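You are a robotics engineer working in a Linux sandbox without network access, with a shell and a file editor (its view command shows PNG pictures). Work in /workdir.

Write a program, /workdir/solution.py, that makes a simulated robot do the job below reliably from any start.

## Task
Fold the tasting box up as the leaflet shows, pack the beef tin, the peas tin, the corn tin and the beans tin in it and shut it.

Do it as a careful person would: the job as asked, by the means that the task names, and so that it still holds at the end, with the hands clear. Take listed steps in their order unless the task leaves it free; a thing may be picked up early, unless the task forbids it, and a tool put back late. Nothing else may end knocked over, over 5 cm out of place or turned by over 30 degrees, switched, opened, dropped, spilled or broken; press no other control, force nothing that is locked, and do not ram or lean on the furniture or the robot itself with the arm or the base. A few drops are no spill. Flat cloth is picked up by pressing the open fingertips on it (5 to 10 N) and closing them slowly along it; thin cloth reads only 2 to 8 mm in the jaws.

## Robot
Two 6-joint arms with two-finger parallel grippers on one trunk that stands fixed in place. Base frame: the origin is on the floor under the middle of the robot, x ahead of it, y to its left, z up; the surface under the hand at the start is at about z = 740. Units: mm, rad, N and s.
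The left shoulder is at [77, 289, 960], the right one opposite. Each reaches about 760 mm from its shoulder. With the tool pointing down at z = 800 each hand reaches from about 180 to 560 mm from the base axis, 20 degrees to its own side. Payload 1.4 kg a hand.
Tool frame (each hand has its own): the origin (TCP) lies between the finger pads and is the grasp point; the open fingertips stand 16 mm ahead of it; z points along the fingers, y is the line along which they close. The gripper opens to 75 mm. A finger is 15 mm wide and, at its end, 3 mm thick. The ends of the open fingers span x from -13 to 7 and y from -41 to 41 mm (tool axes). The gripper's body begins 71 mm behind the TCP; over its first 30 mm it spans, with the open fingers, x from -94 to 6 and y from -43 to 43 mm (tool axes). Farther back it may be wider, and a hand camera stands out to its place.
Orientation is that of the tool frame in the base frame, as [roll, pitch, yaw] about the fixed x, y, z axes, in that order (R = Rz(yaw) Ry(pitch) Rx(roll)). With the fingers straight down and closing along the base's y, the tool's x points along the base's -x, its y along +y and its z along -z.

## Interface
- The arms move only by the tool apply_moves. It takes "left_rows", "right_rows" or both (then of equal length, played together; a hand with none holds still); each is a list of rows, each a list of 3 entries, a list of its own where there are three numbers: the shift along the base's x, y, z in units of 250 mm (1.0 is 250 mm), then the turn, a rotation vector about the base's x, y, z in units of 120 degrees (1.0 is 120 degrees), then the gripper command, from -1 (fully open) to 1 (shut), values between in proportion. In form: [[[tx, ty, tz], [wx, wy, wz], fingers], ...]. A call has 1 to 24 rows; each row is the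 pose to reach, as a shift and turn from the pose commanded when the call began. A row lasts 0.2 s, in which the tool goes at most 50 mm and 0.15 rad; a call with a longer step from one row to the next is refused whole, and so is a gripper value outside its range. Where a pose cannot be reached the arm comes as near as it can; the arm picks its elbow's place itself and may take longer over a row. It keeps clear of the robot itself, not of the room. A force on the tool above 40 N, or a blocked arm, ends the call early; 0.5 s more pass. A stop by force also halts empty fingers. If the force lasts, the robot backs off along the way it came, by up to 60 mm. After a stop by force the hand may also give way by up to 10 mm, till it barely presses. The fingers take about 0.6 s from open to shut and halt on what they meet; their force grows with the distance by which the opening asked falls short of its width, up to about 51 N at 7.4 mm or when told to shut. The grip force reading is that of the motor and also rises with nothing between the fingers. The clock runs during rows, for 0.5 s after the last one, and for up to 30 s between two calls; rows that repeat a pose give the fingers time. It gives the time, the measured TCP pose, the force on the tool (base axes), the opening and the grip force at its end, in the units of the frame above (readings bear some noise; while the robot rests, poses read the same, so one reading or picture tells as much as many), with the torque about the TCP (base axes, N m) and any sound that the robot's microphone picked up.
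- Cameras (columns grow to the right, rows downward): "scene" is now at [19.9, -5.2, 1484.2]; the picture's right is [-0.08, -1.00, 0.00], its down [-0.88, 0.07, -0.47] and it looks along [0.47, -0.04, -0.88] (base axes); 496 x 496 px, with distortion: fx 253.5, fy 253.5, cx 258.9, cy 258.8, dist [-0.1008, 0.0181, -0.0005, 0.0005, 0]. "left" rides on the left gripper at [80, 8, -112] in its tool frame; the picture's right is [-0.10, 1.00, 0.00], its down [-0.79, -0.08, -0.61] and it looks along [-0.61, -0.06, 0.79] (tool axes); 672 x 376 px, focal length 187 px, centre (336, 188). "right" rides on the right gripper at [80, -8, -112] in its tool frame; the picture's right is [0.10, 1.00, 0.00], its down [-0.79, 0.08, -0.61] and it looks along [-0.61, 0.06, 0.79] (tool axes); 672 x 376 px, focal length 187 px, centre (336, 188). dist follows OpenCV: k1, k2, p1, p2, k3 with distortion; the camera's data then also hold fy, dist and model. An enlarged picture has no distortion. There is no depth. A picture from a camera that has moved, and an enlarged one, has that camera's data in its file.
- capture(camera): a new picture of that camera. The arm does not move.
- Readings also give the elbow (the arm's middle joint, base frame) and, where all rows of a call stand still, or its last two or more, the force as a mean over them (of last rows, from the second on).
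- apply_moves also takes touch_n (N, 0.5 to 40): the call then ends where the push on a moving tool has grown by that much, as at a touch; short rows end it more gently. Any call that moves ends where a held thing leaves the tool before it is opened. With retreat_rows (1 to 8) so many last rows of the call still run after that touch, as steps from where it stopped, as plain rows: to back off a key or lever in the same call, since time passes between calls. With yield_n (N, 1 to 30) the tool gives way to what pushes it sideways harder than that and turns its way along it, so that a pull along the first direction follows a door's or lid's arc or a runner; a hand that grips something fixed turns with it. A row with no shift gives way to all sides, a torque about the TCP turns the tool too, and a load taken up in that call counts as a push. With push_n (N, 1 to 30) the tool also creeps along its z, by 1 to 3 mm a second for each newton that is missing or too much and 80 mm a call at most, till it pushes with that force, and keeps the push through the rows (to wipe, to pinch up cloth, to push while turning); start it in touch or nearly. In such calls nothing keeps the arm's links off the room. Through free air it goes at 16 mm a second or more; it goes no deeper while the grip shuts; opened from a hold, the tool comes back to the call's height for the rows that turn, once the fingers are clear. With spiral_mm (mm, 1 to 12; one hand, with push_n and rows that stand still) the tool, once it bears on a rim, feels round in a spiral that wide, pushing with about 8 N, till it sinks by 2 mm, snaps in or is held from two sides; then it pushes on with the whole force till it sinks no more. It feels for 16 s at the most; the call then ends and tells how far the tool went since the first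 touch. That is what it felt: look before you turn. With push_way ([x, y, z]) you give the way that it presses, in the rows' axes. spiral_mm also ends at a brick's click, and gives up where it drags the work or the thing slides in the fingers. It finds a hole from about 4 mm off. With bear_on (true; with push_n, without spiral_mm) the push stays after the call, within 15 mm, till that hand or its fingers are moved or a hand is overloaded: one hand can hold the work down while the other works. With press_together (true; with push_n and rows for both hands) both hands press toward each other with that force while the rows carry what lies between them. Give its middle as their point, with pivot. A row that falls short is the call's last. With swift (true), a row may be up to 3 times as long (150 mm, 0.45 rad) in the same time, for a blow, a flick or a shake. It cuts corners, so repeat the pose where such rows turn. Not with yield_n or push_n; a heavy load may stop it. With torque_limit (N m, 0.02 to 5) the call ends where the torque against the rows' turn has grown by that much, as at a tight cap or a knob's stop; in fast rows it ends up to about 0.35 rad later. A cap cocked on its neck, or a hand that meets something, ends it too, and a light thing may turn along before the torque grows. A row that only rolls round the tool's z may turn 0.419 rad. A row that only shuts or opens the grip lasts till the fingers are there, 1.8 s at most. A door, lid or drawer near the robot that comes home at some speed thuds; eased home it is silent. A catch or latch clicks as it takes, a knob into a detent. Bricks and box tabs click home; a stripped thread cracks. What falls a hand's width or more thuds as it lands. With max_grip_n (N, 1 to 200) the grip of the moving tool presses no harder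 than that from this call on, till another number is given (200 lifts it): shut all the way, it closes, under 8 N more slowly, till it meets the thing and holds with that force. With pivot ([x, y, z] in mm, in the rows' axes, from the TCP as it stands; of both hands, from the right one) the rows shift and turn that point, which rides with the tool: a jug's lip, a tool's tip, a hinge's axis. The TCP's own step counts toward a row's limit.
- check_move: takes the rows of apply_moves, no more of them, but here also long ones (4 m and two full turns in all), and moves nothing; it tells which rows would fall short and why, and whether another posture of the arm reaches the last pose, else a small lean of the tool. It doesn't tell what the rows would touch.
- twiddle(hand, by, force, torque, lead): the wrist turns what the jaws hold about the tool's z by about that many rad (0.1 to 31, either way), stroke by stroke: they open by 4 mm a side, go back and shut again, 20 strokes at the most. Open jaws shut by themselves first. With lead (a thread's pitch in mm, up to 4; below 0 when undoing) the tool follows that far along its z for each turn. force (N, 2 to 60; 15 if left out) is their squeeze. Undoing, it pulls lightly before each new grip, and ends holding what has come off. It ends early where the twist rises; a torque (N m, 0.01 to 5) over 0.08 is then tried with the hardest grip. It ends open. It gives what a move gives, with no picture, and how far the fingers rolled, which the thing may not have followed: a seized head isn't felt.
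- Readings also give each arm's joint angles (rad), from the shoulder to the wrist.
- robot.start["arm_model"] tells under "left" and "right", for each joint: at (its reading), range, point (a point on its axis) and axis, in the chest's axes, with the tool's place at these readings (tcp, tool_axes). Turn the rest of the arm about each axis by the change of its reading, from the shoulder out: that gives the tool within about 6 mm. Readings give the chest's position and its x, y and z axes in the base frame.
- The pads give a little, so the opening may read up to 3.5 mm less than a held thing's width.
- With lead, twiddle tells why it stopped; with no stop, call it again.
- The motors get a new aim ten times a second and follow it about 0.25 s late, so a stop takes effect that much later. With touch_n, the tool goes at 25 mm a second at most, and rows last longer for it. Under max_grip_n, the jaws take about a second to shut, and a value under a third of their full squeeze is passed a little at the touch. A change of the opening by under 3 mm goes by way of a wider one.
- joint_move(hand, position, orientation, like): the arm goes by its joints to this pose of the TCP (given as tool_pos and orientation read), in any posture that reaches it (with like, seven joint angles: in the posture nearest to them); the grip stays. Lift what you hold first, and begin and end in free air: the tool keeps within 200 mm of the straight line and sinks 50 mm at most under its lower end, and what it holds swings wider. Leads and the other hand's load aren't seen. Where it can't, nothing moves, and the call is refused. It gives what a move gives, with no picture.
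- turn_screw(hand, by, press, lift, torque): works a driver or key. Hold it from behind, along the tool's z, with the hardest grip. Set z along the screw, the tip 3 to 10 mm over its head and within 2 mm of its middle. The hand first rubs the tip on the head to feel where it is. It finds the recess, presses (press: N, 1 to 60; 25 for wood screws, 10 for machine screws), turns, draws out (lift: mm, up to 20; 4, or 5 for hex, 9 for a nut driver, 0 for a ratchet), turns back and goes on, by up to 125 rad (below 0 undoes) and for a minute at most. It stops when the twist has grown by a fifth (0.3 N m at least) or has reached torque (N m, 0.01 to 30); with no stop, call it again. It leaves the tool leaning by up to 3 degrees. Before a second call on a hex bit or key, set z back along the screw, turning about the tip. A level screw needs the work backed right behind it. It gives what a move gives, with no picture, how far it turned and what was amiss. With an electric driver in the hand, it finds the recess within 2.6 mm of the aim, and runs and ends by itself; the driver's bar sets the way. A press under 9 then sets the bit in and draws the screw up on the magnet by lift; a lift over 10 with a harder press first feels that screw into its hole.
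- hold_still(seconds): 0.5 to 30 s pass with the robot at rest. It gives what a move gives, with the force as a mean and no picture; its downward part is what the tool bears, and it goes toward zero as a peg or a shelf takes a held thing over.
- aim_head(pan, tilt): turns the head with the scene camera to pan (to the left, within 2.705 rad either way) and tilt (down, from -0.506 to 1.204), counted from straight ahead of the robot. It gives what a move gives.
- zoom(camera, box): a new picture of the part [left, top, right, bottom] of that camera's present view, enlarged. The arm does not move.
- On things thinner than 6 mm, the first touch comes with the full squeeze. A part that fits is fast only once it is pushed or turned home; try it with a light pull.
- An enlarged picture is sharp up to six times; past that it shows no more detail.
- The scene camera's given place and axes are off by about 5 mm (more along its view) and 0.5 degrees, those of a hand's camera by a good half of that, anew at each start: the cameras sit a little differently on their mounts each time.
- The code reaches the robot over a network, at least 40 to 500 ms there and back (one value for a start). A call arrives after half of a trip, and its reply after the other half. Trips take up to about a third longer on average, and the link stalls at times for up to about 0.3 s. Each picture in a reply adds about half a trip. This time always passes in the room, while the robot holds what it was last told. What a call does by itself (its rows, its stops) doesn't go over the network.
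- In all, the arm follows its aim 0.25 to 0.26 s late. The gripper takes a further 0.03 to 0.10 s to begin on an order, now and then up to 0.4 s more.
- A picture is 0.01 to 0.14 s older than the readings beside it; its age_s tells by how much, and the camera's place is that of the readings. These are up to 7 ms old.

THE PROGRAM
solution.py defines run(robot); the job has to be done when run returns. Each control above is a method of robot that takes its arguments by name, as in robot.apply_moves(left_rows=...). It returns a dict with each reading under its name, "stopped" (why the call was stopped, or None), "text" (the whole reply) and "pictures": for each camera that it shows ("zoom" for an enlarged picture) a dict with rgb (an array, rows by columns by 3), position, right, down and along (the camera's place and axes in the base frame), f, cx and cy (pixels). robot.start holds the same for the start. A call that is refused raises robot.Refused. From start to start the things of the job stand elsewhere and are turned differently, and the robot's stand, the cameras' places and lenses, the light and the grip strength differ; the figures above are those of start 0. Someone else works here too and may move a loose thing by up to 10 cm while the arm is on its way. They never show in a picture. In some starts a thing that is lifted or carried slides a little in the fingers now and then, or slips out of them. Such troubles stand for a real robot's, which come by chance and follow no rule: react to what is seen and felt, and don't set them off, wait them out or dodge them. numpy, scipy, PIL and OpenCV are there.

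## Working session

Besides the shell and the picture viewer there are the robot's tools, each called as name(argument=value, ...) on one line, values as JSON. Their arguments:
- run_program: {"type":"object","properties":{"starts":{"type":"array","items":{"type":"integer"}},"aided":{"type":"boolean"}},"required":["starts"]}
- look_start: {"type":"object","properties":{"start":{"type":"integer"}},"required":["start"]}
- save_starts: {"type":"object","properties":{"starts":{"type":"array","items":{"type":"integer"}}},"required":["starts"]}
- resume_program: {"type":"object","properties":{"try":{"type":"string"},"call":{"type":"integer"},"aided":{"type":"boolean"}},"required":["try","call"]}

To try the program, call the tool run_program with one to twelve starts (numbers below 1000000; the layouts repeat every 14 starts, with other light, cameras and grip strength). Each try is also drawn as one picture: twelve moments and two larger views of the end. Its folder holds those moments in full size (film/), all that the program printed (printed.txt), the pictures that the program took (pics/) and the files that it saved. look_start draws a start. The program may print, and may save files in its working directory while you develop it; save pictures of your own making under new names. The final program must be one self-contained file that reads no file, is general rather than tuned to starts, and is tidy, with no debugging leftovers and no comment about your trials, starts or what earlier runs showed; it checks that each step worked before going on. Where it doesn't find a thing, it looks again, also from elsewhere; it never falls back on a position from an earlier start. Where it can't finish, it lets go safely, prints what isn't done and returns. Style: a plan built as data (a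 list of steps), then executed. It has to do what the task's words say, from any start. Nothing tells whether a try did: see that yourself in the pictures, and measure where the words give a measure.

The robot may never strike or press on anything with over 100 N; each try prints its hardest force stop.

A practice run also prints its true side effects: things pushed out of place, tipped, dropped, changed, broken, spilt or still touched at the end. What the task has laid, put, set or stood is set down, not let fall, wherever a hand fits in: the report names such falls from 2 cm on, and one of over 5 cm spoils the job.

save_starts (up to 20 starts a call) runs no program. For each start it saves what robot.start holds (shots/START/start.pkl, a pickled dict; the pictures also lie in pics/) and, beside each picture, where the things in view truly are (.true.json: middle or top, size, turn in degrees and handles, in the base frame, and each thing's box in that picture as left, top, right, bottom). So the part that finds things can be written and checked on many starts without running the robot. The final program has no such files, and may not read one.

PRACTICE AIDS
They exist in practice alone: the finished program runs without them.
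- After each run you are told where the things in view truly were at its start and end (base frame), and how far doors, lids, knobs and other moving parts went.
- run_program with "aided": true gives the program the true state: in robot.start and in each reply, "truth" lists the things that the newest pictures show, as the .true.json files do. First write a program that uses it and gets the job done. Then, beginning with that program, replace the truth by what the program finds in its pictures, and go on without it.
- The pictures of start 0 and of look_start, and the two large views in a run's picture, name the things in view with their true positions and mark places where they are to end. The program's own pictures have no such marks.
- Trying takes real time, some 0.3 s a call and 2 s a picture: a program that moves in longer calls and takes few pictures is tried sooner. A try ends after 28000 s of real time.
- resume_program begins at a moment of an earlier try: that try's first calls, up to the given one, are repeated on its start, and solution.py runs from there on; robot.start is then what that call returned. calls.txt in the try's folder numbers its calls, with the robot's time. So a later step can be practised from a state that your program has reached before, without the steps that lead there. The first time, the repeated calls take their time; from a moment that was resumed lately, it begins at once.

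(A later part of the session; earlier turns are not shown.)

```bash
cd /workdir; cat src/a_geometry.py src/b_motion.py
```

```text
"""Fold the tasting box, pack the four tins in it and shut it.

Lengths are in mm and angles in degrees unless a name or comment says otherwise.
Box frame: u to the right, v from the front wall to the lid, w up from the table,
with the origin under the middle of the box's floor. Moves are written for the
right hand and mirrored in u for the left.
"""
from collections import namedtuple

import cv2
import numpy as np
from scipy.optimize import least_squares
from scipy.spatial.transform import Rotation, Slerp

HANDS = ("left", "right")
SIGN = {"left": -1, "right": 1}
OTHER = {"left": "right", "right": "left"}
TABLE = 740.0
UP = np.array([0.0, 0.0, 1.0])


class Hitch(Exception):
    """An action did not go as meant; the hands withdraw and the step is looked at again."""


# ---------------------------------------------------------------- geometry

def sin(angle):
    return np.sin(np.radians(angle))


def cos(angle):
    return np.cos(np.radians(angle))


def norm(vector):
    return float(np.linalg.norm(vector))


def unit(vector):
    return np.asarray(vector, float) / norm(vector)


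def spin(axis, radians):
    """Rotation matrix about a unit axis."""
    x, y, z = axis
    k = np.array([[0, -z, y], [z, 0, -x], [-y, x, 0]])
    return np.eye(3) + np.sin(radians) * k + (1 - np.cos(radians)) * k @ k


def yawed(angle):
    return spin(UP, np.radians(angle))


def rotvec(matrix):
    return Rotation.from_matrix(matrix).as_rotvec()


def matrix_of(vector):
    return Rotation.from_rotvec(vector).as_matrix()


def tool_axes(along, spine):
    """Tool axes with z along the fingers and x, the camera's side, as near `spine` as can be."""
    z = unit(along)
    x = unit(spine - z * np.dot(spine, z))
    return np.column_stack([x, np.cross(z, x), z])


def pointing(lean=0, tilt=0):
    """Fingers down, turned by `lean` toward the box's middle and by `tilt` toward +v."""
    return np.array([-sin(lean), cos(lean) * sin(tilt), -cos(lean) * cos(tilt)])


def compass(angle):
    """A level direction in the box frame: 0 is +v, 180 is -v and 270 is +u."""
    return np.array([-sin(angle), cos(angle), 0.0])


NEAR, OUTWARD = compass(180), compass(270)


class Way(namedtuple("Way", "point axes gap finger", defaults=(0.0, 0))):
    """A pose of a hand in the base frame, with the jaws `gap` apart. `point` is the tip of
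    the finger on the tool's +y or -y side (finger 1 or -1), or the middle between the tips."""

    @property
    def tip(self):
        return self.point - self.axes[:, 1] * self.finger * self.gap / 2

    def moved(self, shift):
        return self._replace(point=self.point + shift)

    def raised(self, height):
        return self.moved(UP * height)

    def backed(self, distance):
        return self.moved(-distance * self.axes[:, 2])

    def opened(self, gap):
        return Way(self.tip, self.axes, gap)


# ---------------------------------------------------------------- the box and the tins

CARD = 3.0
Panel = namedtuple("Panel", "parent crease outward outline")


def mirrored(half):
    return half + [(-u, v) for u, v in half[::-1]]


def blank_panels():
    """Each panel of the flat blank: its parent, a point on its crease, the way it
    lies from there and its outline, anticlockwise."""
    panels = {
        "floor": Panel(None, (0, 0), (0, 1), mirrored([(86.5, -74), (86.5, 74)])),
        "front wall": Panel("floor", (0, -74), (0, -1), mirrored([(87, -121), (87, -74)])),
        "wall top": Panel("front wall", (0, -121), (0, -1), mirrored([(83, -127.6), (83, -121)])),
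        "inner wall": Panel("wall top", (0, -127.6), (0, -1),
                            mirrored([(62, -173.5), (80, -171.5), (83, -127.6)])),
        "back wall": Panel("floor", (0, 74), (0, 1), mirrored([(86, 74), (86, 121)])),
        "lid": Panel("back wall", (0, 121), (0, 1), mirrored([(82, 121), (82, 257)])),
        "tuck": Panel("lid", (0, 257), (0, 1), mirrored([(76, 257), (65, 296)])),
    }
    for hand, s in SIGN.items():
        side = hand + " side"
        for name, parent, (u, v), (du, dv), outline in (
            ("side", "floor", (86.5, 0), (1, 0), [(86.5, -71), (133.5, -71), (133.5, 71), (86.5, 71)]),
            ("front ear", side, (110, -70.7), (0, -1),
             [(89, -129.5), (121, -129.5), (131.5, -110), (131.5, -70.7), (89, -70.7)]),
            ("back ear", side, (110, 70.7), (0, 1),
             [(89, 70.7), (131.5, 70.7), (131.5, 104.5), (121, 124), (89, 124)]),
            ("wing", "lid", (82, 190), (1, 0),
             [(82, 126), (89, 126), (97, 130), (105, 139), (113, 152), (120, 167), (120, 236), (82, 250)]),
        ):
            panels[f"{hand} {name}"] = Panel(parent, (s * u, v), (s * du, dv),
                                             [(s * a, b) for a, b in outline][::s])
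    return panels


PANELS = blank_panels()
TRAY = {"front wall": 90, "wall top": 90, "inner wall": 90,
        **{f"{hand} {part}": 90 for hand in HANDS for part in ("side", "front ear")}}
SHUT = {"back wall": 89, "lid": 91, "tuck": 88}
BLANK_OUTLINE = np.array(mirrored([
    (30, -171.5), (32, -174.5), (62, -174.5), (64, -171.5), (80, -171.5), (83, -122), (87, -122),
    (89, -129.5), (121, -129.5), (131.5, -110), (131.5, -71), (133.5, -71), (133.5, 71), (131.5, 71),
    (131.5, 104.5), (121, 124), (89, 124), (89, 126), (97, 130), (105, 139), (113, 152), (120, 167),
    (120, 236), (82, 250), (82, 257), (76, 257), (65, 296)]))


class Box:
    """Where the box lies (yaw 0: its lid away from the robot) and how far each crease is folded."""

    def __init__(self, x, y, yaw, angles=None):
        self.pose = np.array([x, y, yaw], float)
        self.angles = dict(angles or dict.fromkeys(list(PANELS)[1:], 0.0))
        self.origin = np.array([x, y, TABLE])
        self.axes = yawed(yaw - 90)

    def __getitem__(self, crease):
        return self.angles[crease]

    def vector(self, hand, vector):
        return self.axes @ np.multiply(vector, (SIGN[hand], 1, 1))

    def local(self, hand, point):
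        return self.axes.T @ (point - self.origin) * (SIGN[hand], 1, 1)

    def way(self, hand, point, along, spine, gap=0.0, finger=None):
        """A Way from box coordinates; `finger` is the direction in which the working finger lies."""
        axes = tool_axes(self.vector(hand, along), self.vector(hand, spine))
        side = 0 if finger is None else int(np.sign(axes[:, 1] @ self.vector(hand, finger)))
        return Way(self.origin + self.vector(hand, point), axes, gap, side)

    def slabs(self):
        """Each panel's outline in the base frame, on its lower and on its upper face."""
        frames, slabs = {None: (self.axes, self.origin)}, {}
        for name, (parent, crease, (du, dv), outline) in PANELS.items():
            fold = spin((dv, -du, 0), np.radians(self.angles.get(name, 0)))
            hinge = np.array([*crease, CARD / 2])
            axes, origin = frames[parent]
            axes, origin = frames[name] = axes @ fold, origin + axes @ (hinge - fold @ hinge)
            lower = origin + np.array(outline) @ axes[:, :2].T
            slabs[name] = np.array([lower, lower + CARD * axes[:, 2]])
        return slabs


def on_lid(wall, lid, along, off=0):
    """(v, w) of a point `along` the lid from its crease and `off` its inner face."""
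    slope = wall + lid
    return (74 + 47 * cos(wall) + along * cos(slope) - off * sin(slope),
            CARD / 2 + 47 * sin(wall) + along * sin(slope) + off * cos(slope))


TIN = np.array([66.0, 52.0, 20.0])
TIN_TOP, TIN_LABEL = np.array([64.0, 50.0, 20.0]), np.array([54.0, 32.0, 20.0])
TIN_CORNERS = np.array([(a, b, c) for c in (-1, 1) for a, b in ((-1, -1), (1, -1), (1, 1), (-1, 1))]) / 2
# Colours as (log red/green, log blue/green), counted from the white table top.
TIN_COLOURS = {"beef tin": (0.75, -0.05), "peas tin": (-0.42, -0.33),
               "corn tin": (0.19, -0.95), "beans tin": (-0.35, 0.38)}
CARD_COLOUR = np.array([0.16, -0.26])
Tin = namedtuple("Tin", "centre axes")


# ---------------------------------------------------------------- the arms

JOINTS = [0, 1, 3, 4, 5, 6]
TIP = 16.0
STROKE = 75.0
DOWN = [0, 0, -1]


class Arm:
    """One arm's kinematics. `offsets` (rad) and `shift` turn its joint readings into its true
    pose, and `mount` is how its camera truly sits (shift and rotation vector in the tool frame)."""

    def __init__(self, model, chest):
        self.rest = np.array(model["at"])[JOINTS]
        self.limits = np.array(model["range"])[JOINTS].T + [[0.07], [-0.07]]
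        self.limits[0, 2] += 0.2
        self.points = np.array(model["point"])[JOINTS] + chest
        self.directions = [unit(axis) for axis in np.array(model["axis"])[JOINTS]]
        self.axes = Rotation.from_matrix(np.transpose(model["tool_axes"])).as_matrix()
        self.tip = np.array(model["tcp"]) + chest + TIP * self.axes[:, 2]
        self.offsets, self.shift, self.mount = np.zeros(6), np.zeros(3), np.zeros(6)

    def forward(self, joints, aside=0.0):
        """Place, axes and Jacobian of the point `aside` from the tip along the tool's y."""
        turn, shift, points, directions = np.eye(3), np.zeros(3), [], []
        for point, direction, angle in zip(self.points, self.directions, joints - self.rest):
            points.append(turn @ point + shift)
            directions.append(turn @ direction)
            step = spin(directions[-1], angle)
            turn, shift = step @ turn, points[-1] + step @ (shift - points[-1])
        tip = turn @ (self.tip + aside * self.axes[:, 1]) + shift
        jacobian = np.vstack([np.cross(directions, tip - np.array(points)).T, np.transpose(directions)])
        return tip, turn @ self.axes, jacobian

    def truly(self, joints, aside=0.0):
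        tip, axes, jacobian = self.forward(joints + self.offsets, aside)
        return tip + self.shift, axes, jacobian

    def inverse(self, way, joints):
        """Joint readings that bring the way's point there, with the tool turned off the way's
        axes by no more than the reach demands; also what is left of the distance and turn."""
        weights = np.array([1, 1, 1, 20, 20, 20])
        for _ in range(60):
            point, axes, jacobian = self.truly(joints, way.finger * way.gap / 2)
            error = np.r_[way.point - point, rotvec(way.axes @ axes.T)] * weights
            jacobian = jacobian * weights[:, None]
            for _ in range(2):
                step = np.linalg.solve(jacobian.T @ jacobian + 10 * np.eye(6), jacobian.T @ error)
                jacobian[:, np.where(step < 0, joints <= self.limits[0], joints >= self.limits[1])] = 0
            if norm(step) < 2e-4:
                break
            joints = np.clip(joints + step * min(1, 0.3 / np.abs(step).max()), *self.limits)
        return joints, norm(error)

    def posture(self, way):
        seeds = [np.array([0.6, 0.7, 1.6, 0.6, 1.57, roll]) for roll in (-1.2, 1.2)]
        return min((self.inverse(way, seed) for seed in seeds), key=lambda found: found[1])

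    def reachable(self, way):
        """The way itself, or the same point with the least turned tool that gets there."""
        joints, _ = self.posture(way)
        return Way(*self.truly(joints)[:2], way.gap), joints

    def corrected(self, way, joints, sign):
        """A read pose as it truly is (sign 1), or a true pose as it will read (sign -1)."""
        pair = self.forward(joints), self.truly(joints)
        (tip0, axes0, _), (tip1, axes1, _) = pair[::sign]
        return Way(way.tip + tip1 - tip0, axes1 @ axes0.T @ way.axes, way.gap)


class Hands:
    """Moves the fingertips along Ways and keeps track of what each arm was last told."""

    def __init__(self, robot):
        self.robot, self.reply, self.heard = robot, robot.start, []
        chest = np.array(robot.start["chest position"])
        self.arms = {hand: Arm(robot.start["arm_model"][hand], chest) for hand in HANDS}
        self.told, self.aim = {}, {}
        for hand in HANDS:
            self.rebase(hand, min(STROKE, self.reply[hand + "_opening"]))

    def call(self, control, **arguments):
        try:
            reply = getattr(self.robot, control)(**arguments)
        except self.robot.Refused as refusal:
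            raise Hitch(f"{control} was refused: {refusal}") from refusal
        if "left_tool_pos" in reply:
            self.reply = reply
        if reply.get("heard"):
            self.heard.append(reply["heard"])
        return reply

    def joints(self, hand):
        return np.array(self.reply[hand + "_joint angles"])[JOINTS]

    def reading(self, hand):
        axes = Rotation.from_euler("xyz", self.reply[hand + "_orientation"]).as_matrix()
        return Way(self.reply[hand + "_tool_pos"] + TIP * axes[:, 2], axes, self.reply[hand + "_opening"])

    def actual(self, hand):
        return self.arms[hand].corrected(self.reading(hand), self.joints(hand), 1)

    def fingertip(self, hand, way):
        """Where the way's working finger, or the middle between the tips, has got to."""
        now = self.actual(hand)
        return now.point + now.axes[:, 1] * way.finger * now.gap / 2

    def lag(self, hand):
        return self.actual(hand).point - self.aim[hand].point

    def rebase(self, hand, gap=None):
        """Count further moves from where the hand is, after a call that moved its command."""
        gap = self.aim[hand].gap if gap is None else gap
        self.told[hand] = self.reading(hand).opened(gap)
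        self.aim[hand] = self.actual(hand).opened(gap)

    def anchor(self, hand):
        """In free air: give the arm its aim anew, as an absolute pose."""
        told = self.told[hand]
        try:
            self.call("joint_move", hand=hand, position=told.backed(TIP).point.tolist(),
                      orientation=Rotation.from_matrix(told.axes).as_euler("xyz").tolist())
        except Hitch:
            aim = self.aim[hand]
            self.rebase(hand)
            self.go(hand, aim, rest=1)

    def rows(self, hand, ways, step):
        """The ways cut into rows, each as a pair: the true pose and the pose to tell the arm."""
        arm, rows = self.arms[hand], []
        start, joints = self.aim[hand], arm.posture(self.aim[hand])[0]
        for way in ways:
            end, end_joints = arm.reachable(way)
            turns = [start.axes, end.axes]
            if norm(rotvec(end.axes @ start.axes.T)) > 1:
                turns[1:1] = [arm.truly(q)[1] for q in np.linspace(joints, end_joints, 13)[1:-1]]
            sweep = max(norm(rotvec(b @ a.T)) for a, b in zip(turns, turns[1:])) * (len(turns) - 1)
            count = max(1, int(np.ceil(max(norm(end.point - start.point) / step, sweep / 0.12) - 1e-3)))
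            turning = Slerp(np.linspace(0, 1, len(turns)), Rotation.from_matrix(turns))
            for share in np.linspace(0, 1, count + 1)[1:]:
                row = Way(start.point + share * (end.point - start.point), turning(share).as_matrix(),
                          start.gap + share * (end.gap - start.gap))
                joints, _ = arm.inverse(row, joints)
                row = Way(*arm.truly(joints)[:2], row.gap)
                rows.append((row, arm.corrected(row, joints, -1)))
            start = end
        return rows

    def row_of(self, hand, told):
        start = self.told[hand]
        return [((told.backed(TIP).point - start.backed(TIP).point) / 250).tolist(),
                (rotvec(told.axes @ start.axes.T) / np.radians(120)).tolist(),
                float(np.clip(1 - 2 * told.gap / STROKE, -1, 1))]

    def in_reach(self, hand, ways):
        arm = self.arms[hand]
        rows = [self.row_of(hand, arm.corrected(*arm.reachable(way), -1)) for way in ways]
        return hand + " hand would fall short" not in self.call("check_move", **{hand + "_rows": rows})

    def go(self, hand, ways, **options):
        self.move({hand: [ways] if isinstance(ways, Way) else ways}, **options)

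    def move(self, ways, step=36, rest=0, slack=35, carrying=False, **options):
        """Take each hand through its ways, `step` a row, and stand for `rest` rows at the end.
        A hand that ends more than `slack` off its aim has been held up."""
        rows = {hand: self.rows(hand, path, step) for hand, path in ways.items()}
        count = max(map(len, rows.values())) + rest
        rows = {hand: part + part[-1:] * (count - len(part)) for hand, part in rows.items()}
        for first in range(0, count, 24):
            parts = {hand: part[first:first + 24] for hand, part in rows.items()}
            stop = self.call("apply_moves", **options, **{
                hand + "_rows": [self.row_of(hand, told) for _, told in part] for hand, part in parts.items()
            })["stopped"]
            for hand, part in parts.items():
                self.aim[hand], self.told[hand] = part[-1]
            if not stop and all(norm(self.lag(hand)) < slack for hand in ways):
                continue
            for hand in ways:
                self.rebase(hand)
            if carrying or "held thing left" not in (stop or ""):
                raise Hitch(stop or "a hand did not get where it was sent")
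            reached = first + int(stop.split("row ")[1].split()[0]) - 1
            remaining = {hand: [aim for aim, _ in part[reached:]] for hand, part in rows.items()}
            return self.move(remaining, step=min(40, 1.3 * step), slack=slack, **options)

    def settle(self, hand, way, sag=(0, 0, 0), **options):
        """Go to the way and make up for the sag; gives the shift of the aim that this took."""
        shift = np.array(sag, float)
        for attempt in range(3):
            self.go(hand, way.moved(shift), rest=1, **options)
            miss = way.point - self.fingertip(hand, way)
            if np.abs(miss).max() < 1.5 or attempt == 2:
                return shift
            shift = shift + 0.8 * miss

    def approach(self, hand, way, clearance=150, **options):
        """Cross at `clearance` over the table and come straight down to the way."""
        height, here = TABLE + clearance, self.aim[hand]
        above = [pose.raised(height - pose.point[2]) for pose in (here, way) if pose.point[2] < height - 10]
        self.go(hand, above + [way], rest=1, **options)

    def press(self, hand, force, **options):
        """Creep down from just above something till the fingers push on it and sink no more."""
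        for _ in range(4):
            height = self.reading(hand).point[2]
            self.go(hand, self.aim[hand], rest=3 if force > 10 else 8, slack=90, push_n=force, push_way=DOWN, **options)
            self.rebase(hand)
            if force > 10 or height - self.reading(hand).point[2] < 5:
                return

    def grip(self, hand, gap, **options):
        self.go(hand, self.aim[hand].opened(gap), rest=3, **options)

    def lift(self, hand, height):
        self.go(hand, self.aim[hand].raised(height))
        self.anchor(hand)

    def park(self, hands=HANDS):
        """Up and out to the sides, where the arms hide nothing from the head."""
        ways = {}
        for hand in hands:
            here = self.aim[hand]
            home = Way(np.array([250, -SIGN[hand] * 430, TABLE + 180]), tool_axes(DOWN, (-1, 0, 0)), here.gap)
            if norm(here.point - home.point) > 5:
                ways[hand] = [here.raised(max(0, TABLE + 140 - here.point[2])), home]
        if ways:
            self.move(ways)
        for hand in ways:
            self.anchor(hand)
```

```bash
cd /workdir; cat src/e_skills.py
```

```text
# ---------------------------------------------------------------- getting ready

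SHOULDER = {hand: np.array([77.0, -SIGN[hand] * 289]) for hand in HANDS}


def take_bearings(job):
    """Look at the flat blank from many poses of each hand, to learn where the hands truly are."""
    hands, eyes = job.hands, job.eyes
    box, views = job.see_box(), []
    stand = Box(400, box.pose[1] / 2, 0)
    for hand in HANDS:
        for index, (point, lean, tilt, side) in enumerate(SURVEY):
            way = stand.way(hand, point, pointing(lean, tilt), compass(side), STROKE)
            hands.go(hand, way if index else [way.raised(50), way], rest=2, slack=50)
            views.append((hand, eyes.capture(hand)))
        hands.park()
    head_view = job.box_pictures(box)[0]
    if misfit(head_view, box) > 2:
        raise Hitch("the blank has been moved")
    job.box, used = eyes.calibrate(box, head_view, views)
    for hand in HANDS:
        hands.rebase(hand)
        hands.anchor(hand)
    job.notes["views used"] = used


def slide(hands, paths, force):
    """Press the fingertips on something and draw it over the table, each hand along its path of Ways."""
    aims = {}
    for hand, path in paths.items():
        sag = hands.settle(hand, path[0].raised(12), step=20)
        hands.go(hand, path[0].moved(sag).raised(1), step=4)
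        hands.press(hand, force)
        offset = hands.aim[hand].point - path[0].point
        if offset[2] < -10:
            raise Hitch("the finger has found nothing to press on")
        aims[hand] = [way.moved(offset) for way in path]
    ends = {hand: path[-1].point for hand, path in aims.items()}
    for _ in range(4):
        hands.move(aims, step=12, rest=2, slack=90, push_n=force, push_way=DOWN)
        misses = {hand: (ends[hand] - hands.actual(hand).point) * (1, 1, 0) for hand in paths}
        if max(map(norm, misses.values())) < 5:
            break
        aims = {hand: [path[-1].moved(0.8 * misses[hand])] for hand, path in aims.items()}
    eased = {hand: hands.aim[hand].moved(hands.lag(hand) * (0.8, 0.8, 0)) for hand in paths}
    hands.move({hand: [way, way.raised(60)] for hand, way in eased.items()}, slack=90)


def distance_to_path(points, a, b):
    """How far each of the points lies from each segment from `a` to one of `b`."""
    run = b - a
    share = np.clip((points - a) @ run.T / ((run ** 2).sum(axis=1) + 1e-6), 0, 1)
    return np.linalg.norm(points[:, None] - a - share[..., None] * run, axis=2)


def outline_points(box):
    corners = np.concatenate([slab[0, :, :2] for slab in box.slabs().values()])
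    hull = cv2.convexHull(np.float32(corners))[:, 0]
    return np.concatenate([np.linspace(a, b, 12) for a, b in zip(hull, np.roll(hull, -1, axis=0))])


def side_of(job, name):
    return "left" if job.tins[name].centre[1] > job.box.pose[1] else "right"


def awkwardness(job, name, places):
    """For each place of a tin, how far it is from being out of the way and easy to grasp."""
    hand = side_of(job, name)
    reach = np.linalg.norm(places - SHOULDER[hand], axis=1)
    others = np.array([tin.centre[:2] for other, tin in job.tins.items() if other != name])

    def nearest(points):
        return np.linalg.norm(places[:, None] - points, axis=2).min(axis=1)

    wants = [reach - 235, 440 - reach, -SIGN[hand] * places[:, 1] - 215, 440 - np.abs(places[:, 1]),
             places[:, 0] - job.edge - 30, nearest(others) - 90, nearest(outline_points(job.box)) - 45]
    return -np.min(wants, axis=0)


def tin_errands(job):
    """For each tin that lies awkwardly: the cost of sliding it, its name and a better place."""
    errands = []
    places = np.mgrid[250:520:10, -420:430:10].reshape(2, -1).T.astype(float)
    for name, tin in job.tins.items():
        start = tin.centre[:2]
        if not in_tray(job, name) and awkwardness(job, name, start[None])[0] > 0:
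            others = np.array([other.centre[:2] for other in job.tins.values() if other is not tin])
            cost = np.linalg.norm(places - start, axis=1) + 20 * np.maximum(awkwardness(job, name, places) + 22, 0)
            for points, room in ((others, 80), (outline_points(job.box), 45)):
                room = min(room, np.linalg.norm(points - start, axis=1).min())
                cost += 20 * np.maximum(room - distance_to_path(points, start, places).min(axis=0), 0)
            errands.append((cost.min(), name, places[cost.argmin()]))
    return sorted(errands)


def fingertip_at(hand, point, swing=0):
    """The shut fingertip at a point, slanted as the distance from the shoulder asks."""
    outward = np.r_[point[:2] - SHOULDER[hand], 0]
    slant = np.interp(norm(outward), (130, 240, 400, 600), (-25, 0, 0, 35))
    return Way(point, tool_axes(unit(outward) * sin(slant) - UP * cos(slant), yawed(SIGN[hand] * swing) @ -outward))


def move_tin_aside(job):
    """Slide the most easily moved of the awkwardly lying tins to a better place."""
    hands = job.hands
    _, name, place = tin_errands(job)[0]
    hand = side_of(job, name)
    for swing in (0, 45, 90, -45):
        start, goal = (fingertip_at(hand, np.r_[at, TABLE + TIN[2]], swing) for at in (job.tins[name].centre[:2], place))
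        if hands.in_reach(hand, [start.raised(70), start, goal]):
            break
    hands.approach(hand, start.raised(40), clearance=90)
    seen = job.tin_in(job.eyes.capture(hand), name)
    if seen is not None:
        job.tins[name] = seen
        if norm(seen.centre[:2] - start.point[:2]) > 25:
            raise Hitch(f"the {name} has been moved")
        start = fingertip_at(hand, seen.centre + UP * TIN[2] / 2, swing)
    slide(hands, {hand: [start, goal]}, force=4)
    job.tins[name] = job.tins[name]._replace(centre=np.r_[place, TABLE + TIN[2] / 2])
    hands.park()
    job.see_tins([other for other in job.tins if side_of(job, other) == hand and not in_tray(job, other)])


def slide_box(job, x):
    """Slide the box to lie straight before the robot at x: by both its side flaps while they
    lie flat, and by a pinch on the right side once that stands."""
    hands, box = job.hands, job.box
    change = (x, 0, 0) - box.pose
    change[2] = np.clip(change[2], -45, 45)
    shares = np.linspace(0, 1, 2 + int((norm(change[:2]) + 2 * abs(change[2])) / 10))
    stages = [Box(*(box.pose + share * change), box.angles) for share in shares]
    if box["right side"] < 60:
        paths = {hand: [fingertip_at(hand, stage.origin + stage.vector(hand, (105, 0, CARD))) for stage in stages]
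                 for hand in HANDS}
        for hand, path in paths.items():
            hands.approach(hand, path[0].raised(50), clearance=110)
        slide(hands, paths, force=6)
    else:
        point = 86.5 + 32 * cos(box["right side"]), 0, 32
        path = [stage.way("right", point, pointing(), NEAR) for stage in stages]
        hands.approach("right", path[0].opened(36).raised(45))
        sag = hands.settle("right", path[0].opened(36), step=15)
        hands.grip("right", 0)
        hands.go("right", [way.moved(sag).raised(3) for way in path] + [path[-1].moved(sag)], step=12, rest=1)
        hands.grip("right", 36)
    job.box = stages[-1]
    hands.park()
    job.see_box({"right side": job.box["right side"]})


# ---------------------------------------------------------------- folding

# A flap beside the floor or the lid: u of its crease, its length, the v and the tilt at which the hands
# work on it, how far it is pressed over and where it should then come to rest.
Flap = namedtuple("Flap", "name hinge length v tilt overfold rest")
SIDE, WING = Flap("side", 86.5, 47, -2, 0, 152, 85), Flap("wing", 82, 38, 192, 12, 173, 94)
LIGHTLY = {"slack": 90, "push_n": 4, "push_way": DOWN}


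def hold_down(job, hand, point, along=pointing(22), spine=NEAR, force=20):
    """Pin the box to the table with shut fingertips, and see where it lies now."""
    before = job.box
    way = before.way(hand, (*point, CARD + 12), along, spine)
    job.hands.approach(hand, way.raised(45))
    job.hands.go(hand, way, step=15, rest=1)
    job.hands.press(hand, force, bear_on=True)
    if norm(job.see_box().pose - before.pose) > 12:
        raise Hitch("the box has been moved")
    return job.box


def touch_down(hands, hand, way):
    """Set the working fingertip lightly on the table."""
    hands.go(hand, way.raised(8), step=15, rest=1)
    hands.go(hand, way, step=4)
    hands.go(hand, way, rest=8, **LIGHTLY)


def loosen(job, hand, flap):
    """Pin a flat flap to the table and swing the rest of the card up by its far edge, where the
    friction of a pad is enough. The flap keeps some of the bend, so a finger can get under it."""
    hands, helper = job.hands, OTHER[hand]
    box = hold_down(job, hand, (flap.hinge + 13, flap.v), pointing(22, flap.tilt))
    far = box[f"{helper} {flap.name}"]
    overhang = flap.length * cos(min(far, 90))
    radius = 2 * flap.hinge + (overhang if far < 45 else 2)

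    def pad(turn, depth):
        point = radius * cos(turn) - flap.hinge - depth, flap.v, radius * sin(turn)
        return box.way(helper, point, pointing(15, flap.tilt), NEAR, 50, finger=(1, 0, 0))

    outside = pad(0, radius - 2 * flap.hinge - overhang - 14)
    hands.approach(helper, outside.raised(60), clearance=110)
    for _ in range(3):
        touch_down(hands, helper, outside)
        hands.go(helper, pad(0, 28), step=6, **LIGHTLY)
        hands.go(helper, pad(8, 28), step=5, slack=90)
        hands.go(helper, [pad(turn, 28) for turn in (16, 24, 32, 42)], step=12, slack=90)
        held = box.vector(helper, (1, 0, 0)) @ hands.lag(helper) > 7
        hands.go(helper, [pad(32, 28), pad(24, 22), pad(16, 12), outside.raised(50)], step=20, slack=90)
        hands.anchor(helper)
        if held:
            break
    hands.go(hand, hands.aim[hand].raised(24), step=4, slack=90)
    hands.park()
    if not held:
        raise Hitch("the card keeps slipping off the finger")


def fold_flap(job, hand, flap):
    """Work a pad under the edge of a flap, raise the flap and press it so far over that it
    springs back to upright: after a try that left it short of that, so much the farther."""
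    hands, crease, hinge, radius = job.hands, f"{hand} {flap.name}", flap.hinge, 0.72 * flap.length
    overfold = flap.overfold
    if crease in job.notes and job.box[crease] > 60:
        overfold = job.notes[crease] + min(8, flap.rest - job.box[crease])
    if job.box[crease] < 25:
        loosen(job, hand, flap)
    box = hold_down(job, OTHER[hand], (42, flap.v - 10), pointing(22, flap.tilt))

    def pad(u, w, gap=38):
        return box.way(hand, (u, flap.v, w), pointing(21, flap.tilt), NEAR, gap, finger=(1, 0, 0))

    edge = hinge + flap.length
    hands.approach(hand, pad(edge + 12, 60), clearance=110)
    hands.go(hand, [pad(edge + 10, 8), pad(edge + 10, -1)], step=12, rest=1)
    hands.go(hand, [pad(edge - inset, share * flap.length - 1)
                    for inset, share in ((24, 0), (32, 0.3), (42, 0.55), (54, 0.72))], step=5, slack=90)
    for angle, gap in ((90, 38), (120, 28), (138, 20)):
        u, w = hinge + radius * cos(angle) - 20 * sin(angle), CARD / 2 + radius * sin(angle) + 4 * cos(angle)
        hands.go(hand, pad(u, w, gap), step=8, slack=90)
    for _ in range(20):
        u_now, _, w_now = box.local(hand, hands.fingertip(hand, pad(0, 0)))
        angle = np.degrees(np.arctan2(w_now - CARD / 2, u_now - hinge)) % 360
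        if angle > overfold - 0.7:
            break
        u += np.clip(0.5 * (hinge + radius * cos(angle + 5) - u_now), -3, 3)
        w -= min(2.5, 0.5 + 1.2 * radius * np.radians(overfold - angle))
        hands.go(hand, pad(u, w, 20), step=4, slack=90)
    job.notes[crease] = angle
    hands.go(hand, [pad(hinge + (radius + 3) * cos(a), (radius + 3) * sin(a), 20) for a in (140, 115, 90, 70)]
             + [pad(hinge + 25, 80, 20)])


def round_corner(end, angle, radius=42):
    """A point on an ear that is folded in by `angle`, at the front (end -1) or back (1) corner."""
    return 87 - radius * sin(angle), end * (70.7 + radius * cos(angle)), 22


def fold_front_ear(job, hand):
    hands, box = job.hands, hold_down(job, OTHER[hand], (25, -15))

    def tip(angle, lean, radius=42):
        along = pointing(lean, np.interp(angle, (10, 70), (0, 22)))
        return box.way(hand, round_corner(-1, angle, radius), along, compass(305))

    hands.approach(hand, tip(-50, 30, 46).backed(80))
    hands.go(hand, tip(-50, 30, 46), step=25)
    hands.go(hand, [tip(*stage) for stage in ((-20, 30), (10, 30), (40, 26), (65, 22), (90, 18), (115, 12), (132, 8))],
             step=15, rest=1)
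    hands.go(hand, [tip(angle, 15) for angle in (105, 75, 45)] + [tip(45, 15).moved(box.vector(hand, (35, 0, 80)))])


def fold_back_ear(job, hand):
    """Sweep the ear in with the inner finger, then squeeze it against the side between the jaws."""
    hands, box = job.hands, hold_down(job, OTHER[hand], (25, -15))

    def inner(angle, lean, gap, radius=42):
        return box.way(hand, round_corner(1, angle, radius), pointing(lean), compass(175), gap, finger=(-1, 0, 0))

    def astride(v, gap):
        return box.way(hand, (88.5, v, 20), pointing(), NEAR, gap, finger=(1, 0, 0))

    hands.approach(hand, inner(-55, 28, 20, 44).backed(80))
    hands.go(hand, inner(-55, 28, 20, 44), step=25)
    hands.go(hand, [inner(*stage) for stage in ((-20, 28, 20), (10, 26, 30), (40, 18, 50), (65, 8, 65),
                                                (90, 0, 60), (115, 0, 50))] + [astride(42, 30)], step=15)
    hands.go(hand, [astride(38, 18), astride(36, 7)], step=15, rest=3)
    hands.grip(hand, 50)
    hands.go(hand, hands.aim[hand].raised(70))


def loosen_front(job):
    """Pin the front wall to the table and tip the tray up by its right side, so that the wall keeps a bend."""
    hands, hand, helper = job.hands, "right", "left"
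    box = hold_down(job, helper, (3, -83), pointing(12, 20))

    def pinch(turn, gap=0):
        point = 88, -74 + 102 * cos(turn) - 28 * sin(turn), CARD / 2 + 102 * sin(turn) + 28 * cos(turn)
        return box.way(hand, point, pointing(6, 0.7 * turn), NEAR, gap)

    start = pinch(0, 44).moved(box.vector(hand, (4, 0, 0)))
    hands.approach(hand, start.raised(45))
    sag = hands.settle(hand, start, step=15)
    hands.go(hand, pinch(0).moved(sag), rest=5, max_grip_n=25)
    hands.go(hand, [pinch(turn).moved(sag).raised(turn / 6) for turn in (10, 20, 30, 40, 48)], step=10, rest=1)
    hands.go(hand, [pinch(turn).moved(sag) for turn in (40, 30, 18)], step=15)
    hands.go(helper, hands.aim[helper].backed(80), step=15, slack=90)
    hands.go(hand, [pinch(turn).moved(sag) for turn in (9, 0)], step=10)
    hands.grip(hand, 44, max_grip_n=200)
    hands.park()


def raise_front(job):
    """Work a pad under the long front flap and swing it up against the ears."""
    hands, hand = job.hands, "right"
    loosen_front(job)
    job.see_box({"front wall": 18, "right side": 80})
    box = hold_down(job, "left", (35, -5))

    def swung(angle, radius, lean, tilt, gap):
        point = 20, -74 - radius * cos(angle), CARD / 2 + radius * sin(angle)
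        return box.way(hand, point, pointing(lean, tilt), OUTWARD, gap, finger=(0, -1, 0))

    hands.approach(hand, swung(25, 116, 18, 4, STROKE), clearance=90)
    hands.go(hand, swung(6, 106, 18, 4, STROKE), step=15, rest=1)
    for stage in ((9, 85, 18, 8, 75), (18, 77, 18, 14, 75), (28, 77, 18, 17, 75), (40, 77, 18, 17, 65), (55, 77, 18, 17, 55),
                  (70, 77, 18, 17, 45), (85, 76, 20, 17, 35), (100, 74, 25, 17, 30), (112, 72, 25, 17, 30)):
        hands.go(hand, swung(*stage), step=10, slack=60)
    hands.go(hand, [swung(angle, radius, 25, 17, gap) for angle, radius, gap in (
        (90, 76, 30), (65, 76, 40), (45, 80, 50), (40, 115, 60), (55, 150, 60))])


def roll_front(job):
    """Roll the front flap over the ears, with the outer finger backing the wall. Then squeeze the
    two walls together while the other hand bears on their top, so that the tabs drop into the slots."""
    hands, hand, helper = job.hands, "right", "left"
    box = hold_down(job, helper, (35, -5))

    def inner(v, w, tilt=15, gap=0):
        return box.way(hand, (38, v, w), pointing(25, tilt), OUTWARD, gap, finger=(0, 1, 0))

    def swung(angle, radius=76):
        return inner(-74 - radius * cos(angle), CARD / 2 + radius * sin(angle))

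    def on_top(u, v, w):
        return box.way(helper, (u, v, w), pointing(22), NEAR)

    hands.approach(hand, inner(-162, 120), clearance=120)
    if job.notes.get("rolled"):
        hands.go(hand, [inner(v + 57, w + 40, 35, 70) for v, w in ((-130, 50), (-118, 26), (-95, 32), (-80, 34))], step=10)
    else:
        hands.go(hand, [swung(28, 100), swung(35, 82), swung(45)], step=20)
        for angle in (70, 90, 105):
            hands.go(hand, [swung(angle - 10), swung(angle)], step=10)
    for angle, tilt, outside in ((60, 15, 80), (80, 15, 80), (100, 15, 80), (115, 8, 76), (130, 8, 76), (145, 8, 76)):
        v = -69 + 34 * sin(angle)
        hands.go(hand, inner(v, 48 + 34 * cos(angle), tilt, v + outside), step=8, rest=1)
    job.notes["rolled"] = True

    hands.go(helper, [on_top(35, -5, 30), on_top(55, -15, 80)], slack=90)
    hands.anchor(helper)
    hands.go(helper, on_top(55, -68, 80))
    hands.settle(helper, on_top(55, -68, 60), step=10)
    hands.heard.clear()
    for force, w in ((12, 4), (18, 2), (22, 6)):
        hands.press(helper, force, bear_on=True)
        hands.go(hand, inner(-49, w, -2, 30), step=4, rest=1)
        for gap in (18, 12, 8, 4, 0):
            hands.go(hand, inner(-70 + gap / 2, w, -2, gap), rest=1)
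        hands.grip(hand, 30)
        if "click" in " ".join(hands.heard):
            break
    hands.go(hand, hands.aim[hand].moved(box.vector(hand, (25, 0, 60))))
    hands.press(helper, 20)
    job.notes["latched"] = "click" in " ".join(hands.heard)


def hold_tray(job):
    return hold_down(job, "left", (38, -22), pointing(25, 9), OUTWARD, 16)


def raise_back(job):
    """Take the lid lightly by a wing and swing it up against the back ears."""
    hands, hand = job.hands, "right"
    box = hold_tray(job)

    def on_wing(wall, tilt, gap=0, along=92):
        return box.way(hand, (81, *on_lid(wall, 0, along, 17)), pointing(0, tilt), NEAR, gap)

    wall = box["back wall"]
    start = on_wing(wall, 20 + wall / 2, 30, 94)
    hands.approach(hand, start.backed(70))
    sag = hands.settle(hand, start, step=20)
    hands.go(hand, start.opened(0).moved(sag), rest=5, max_grip_n=12)
    for angle, tilt in ((25, 35), (50, 48), (70, 56), (82, 60), (92, 62)):
        if angle > wall + 10:
            hands.go(hand, [on_wing(angle - 10, tilt - 3).moved(sag), on_wing(angle, tilt).moved(sag)], step=15, rest=1)
    hands.go(hand, [on_wing(75, 55).moved(sag), on_wing(55, 45).moved(sag)], step=15)
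    hands.grip(hand, 30, max_grip_n=200)
    hands.go(hand, hands.aim[hand].backed(70))


def fold_tuck(job):
    """Draw the lid up by a finger behind its end, pinch the tuck flap and twist it over."""
    hands, hand = job.hands, "right"
    box = hold_tray(job)
    slope = box["back wall"] + 0.75 * box["lid"]

    def hook(wall, along, tilt, gap, off=0):
        return box.way(hand, (30, *on_lid(wall, 0, along, off)), pointing(20, tilt), OUTWARD, gap, finger=(0, 1, 0))

    def pinch(wall, tilt, gap=0):
        v, w = on_lid(wall, 0, 134)
        return box.way(hand, (30, v - 12 * sin(tilt), w + 12 * cos(tilt)), pointing(20, tilt), OUTWARD, gap)

    start = hook(slope, 182, 22, STROKE, -22)
    hands.approach(hand, start.backed(70), clearance=190)
    hands.go(hand, start, rest=1)
    hands.go(hand, [hook(slope, 170, 22, STROKE, -10), hook(55, 162, 20, 70), hook(70, 155, 14, 55),
                    hook(84, 148, 6, 36)], step=15, rest=1)
    sag = hands.settle(hand, pinch(84, 2, 24))
    hands.go(hand, pinch(84, 2).moved(sag), rest=4)
    for wall, tilt in ((75, 20), (62, 38), (50, 50), (42, 57), (38, 66), (34, 73)):
        hands.go(hand, pinch(wall, tilt).moved(sag), step=12, rest=1)
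    hands.grip(hand, 70)
    clear = hands.aim[hand].backed(40)
    hands.go(hand, [clear, clear.moved(box.vector(hand, (0, 20, 50)))])
```

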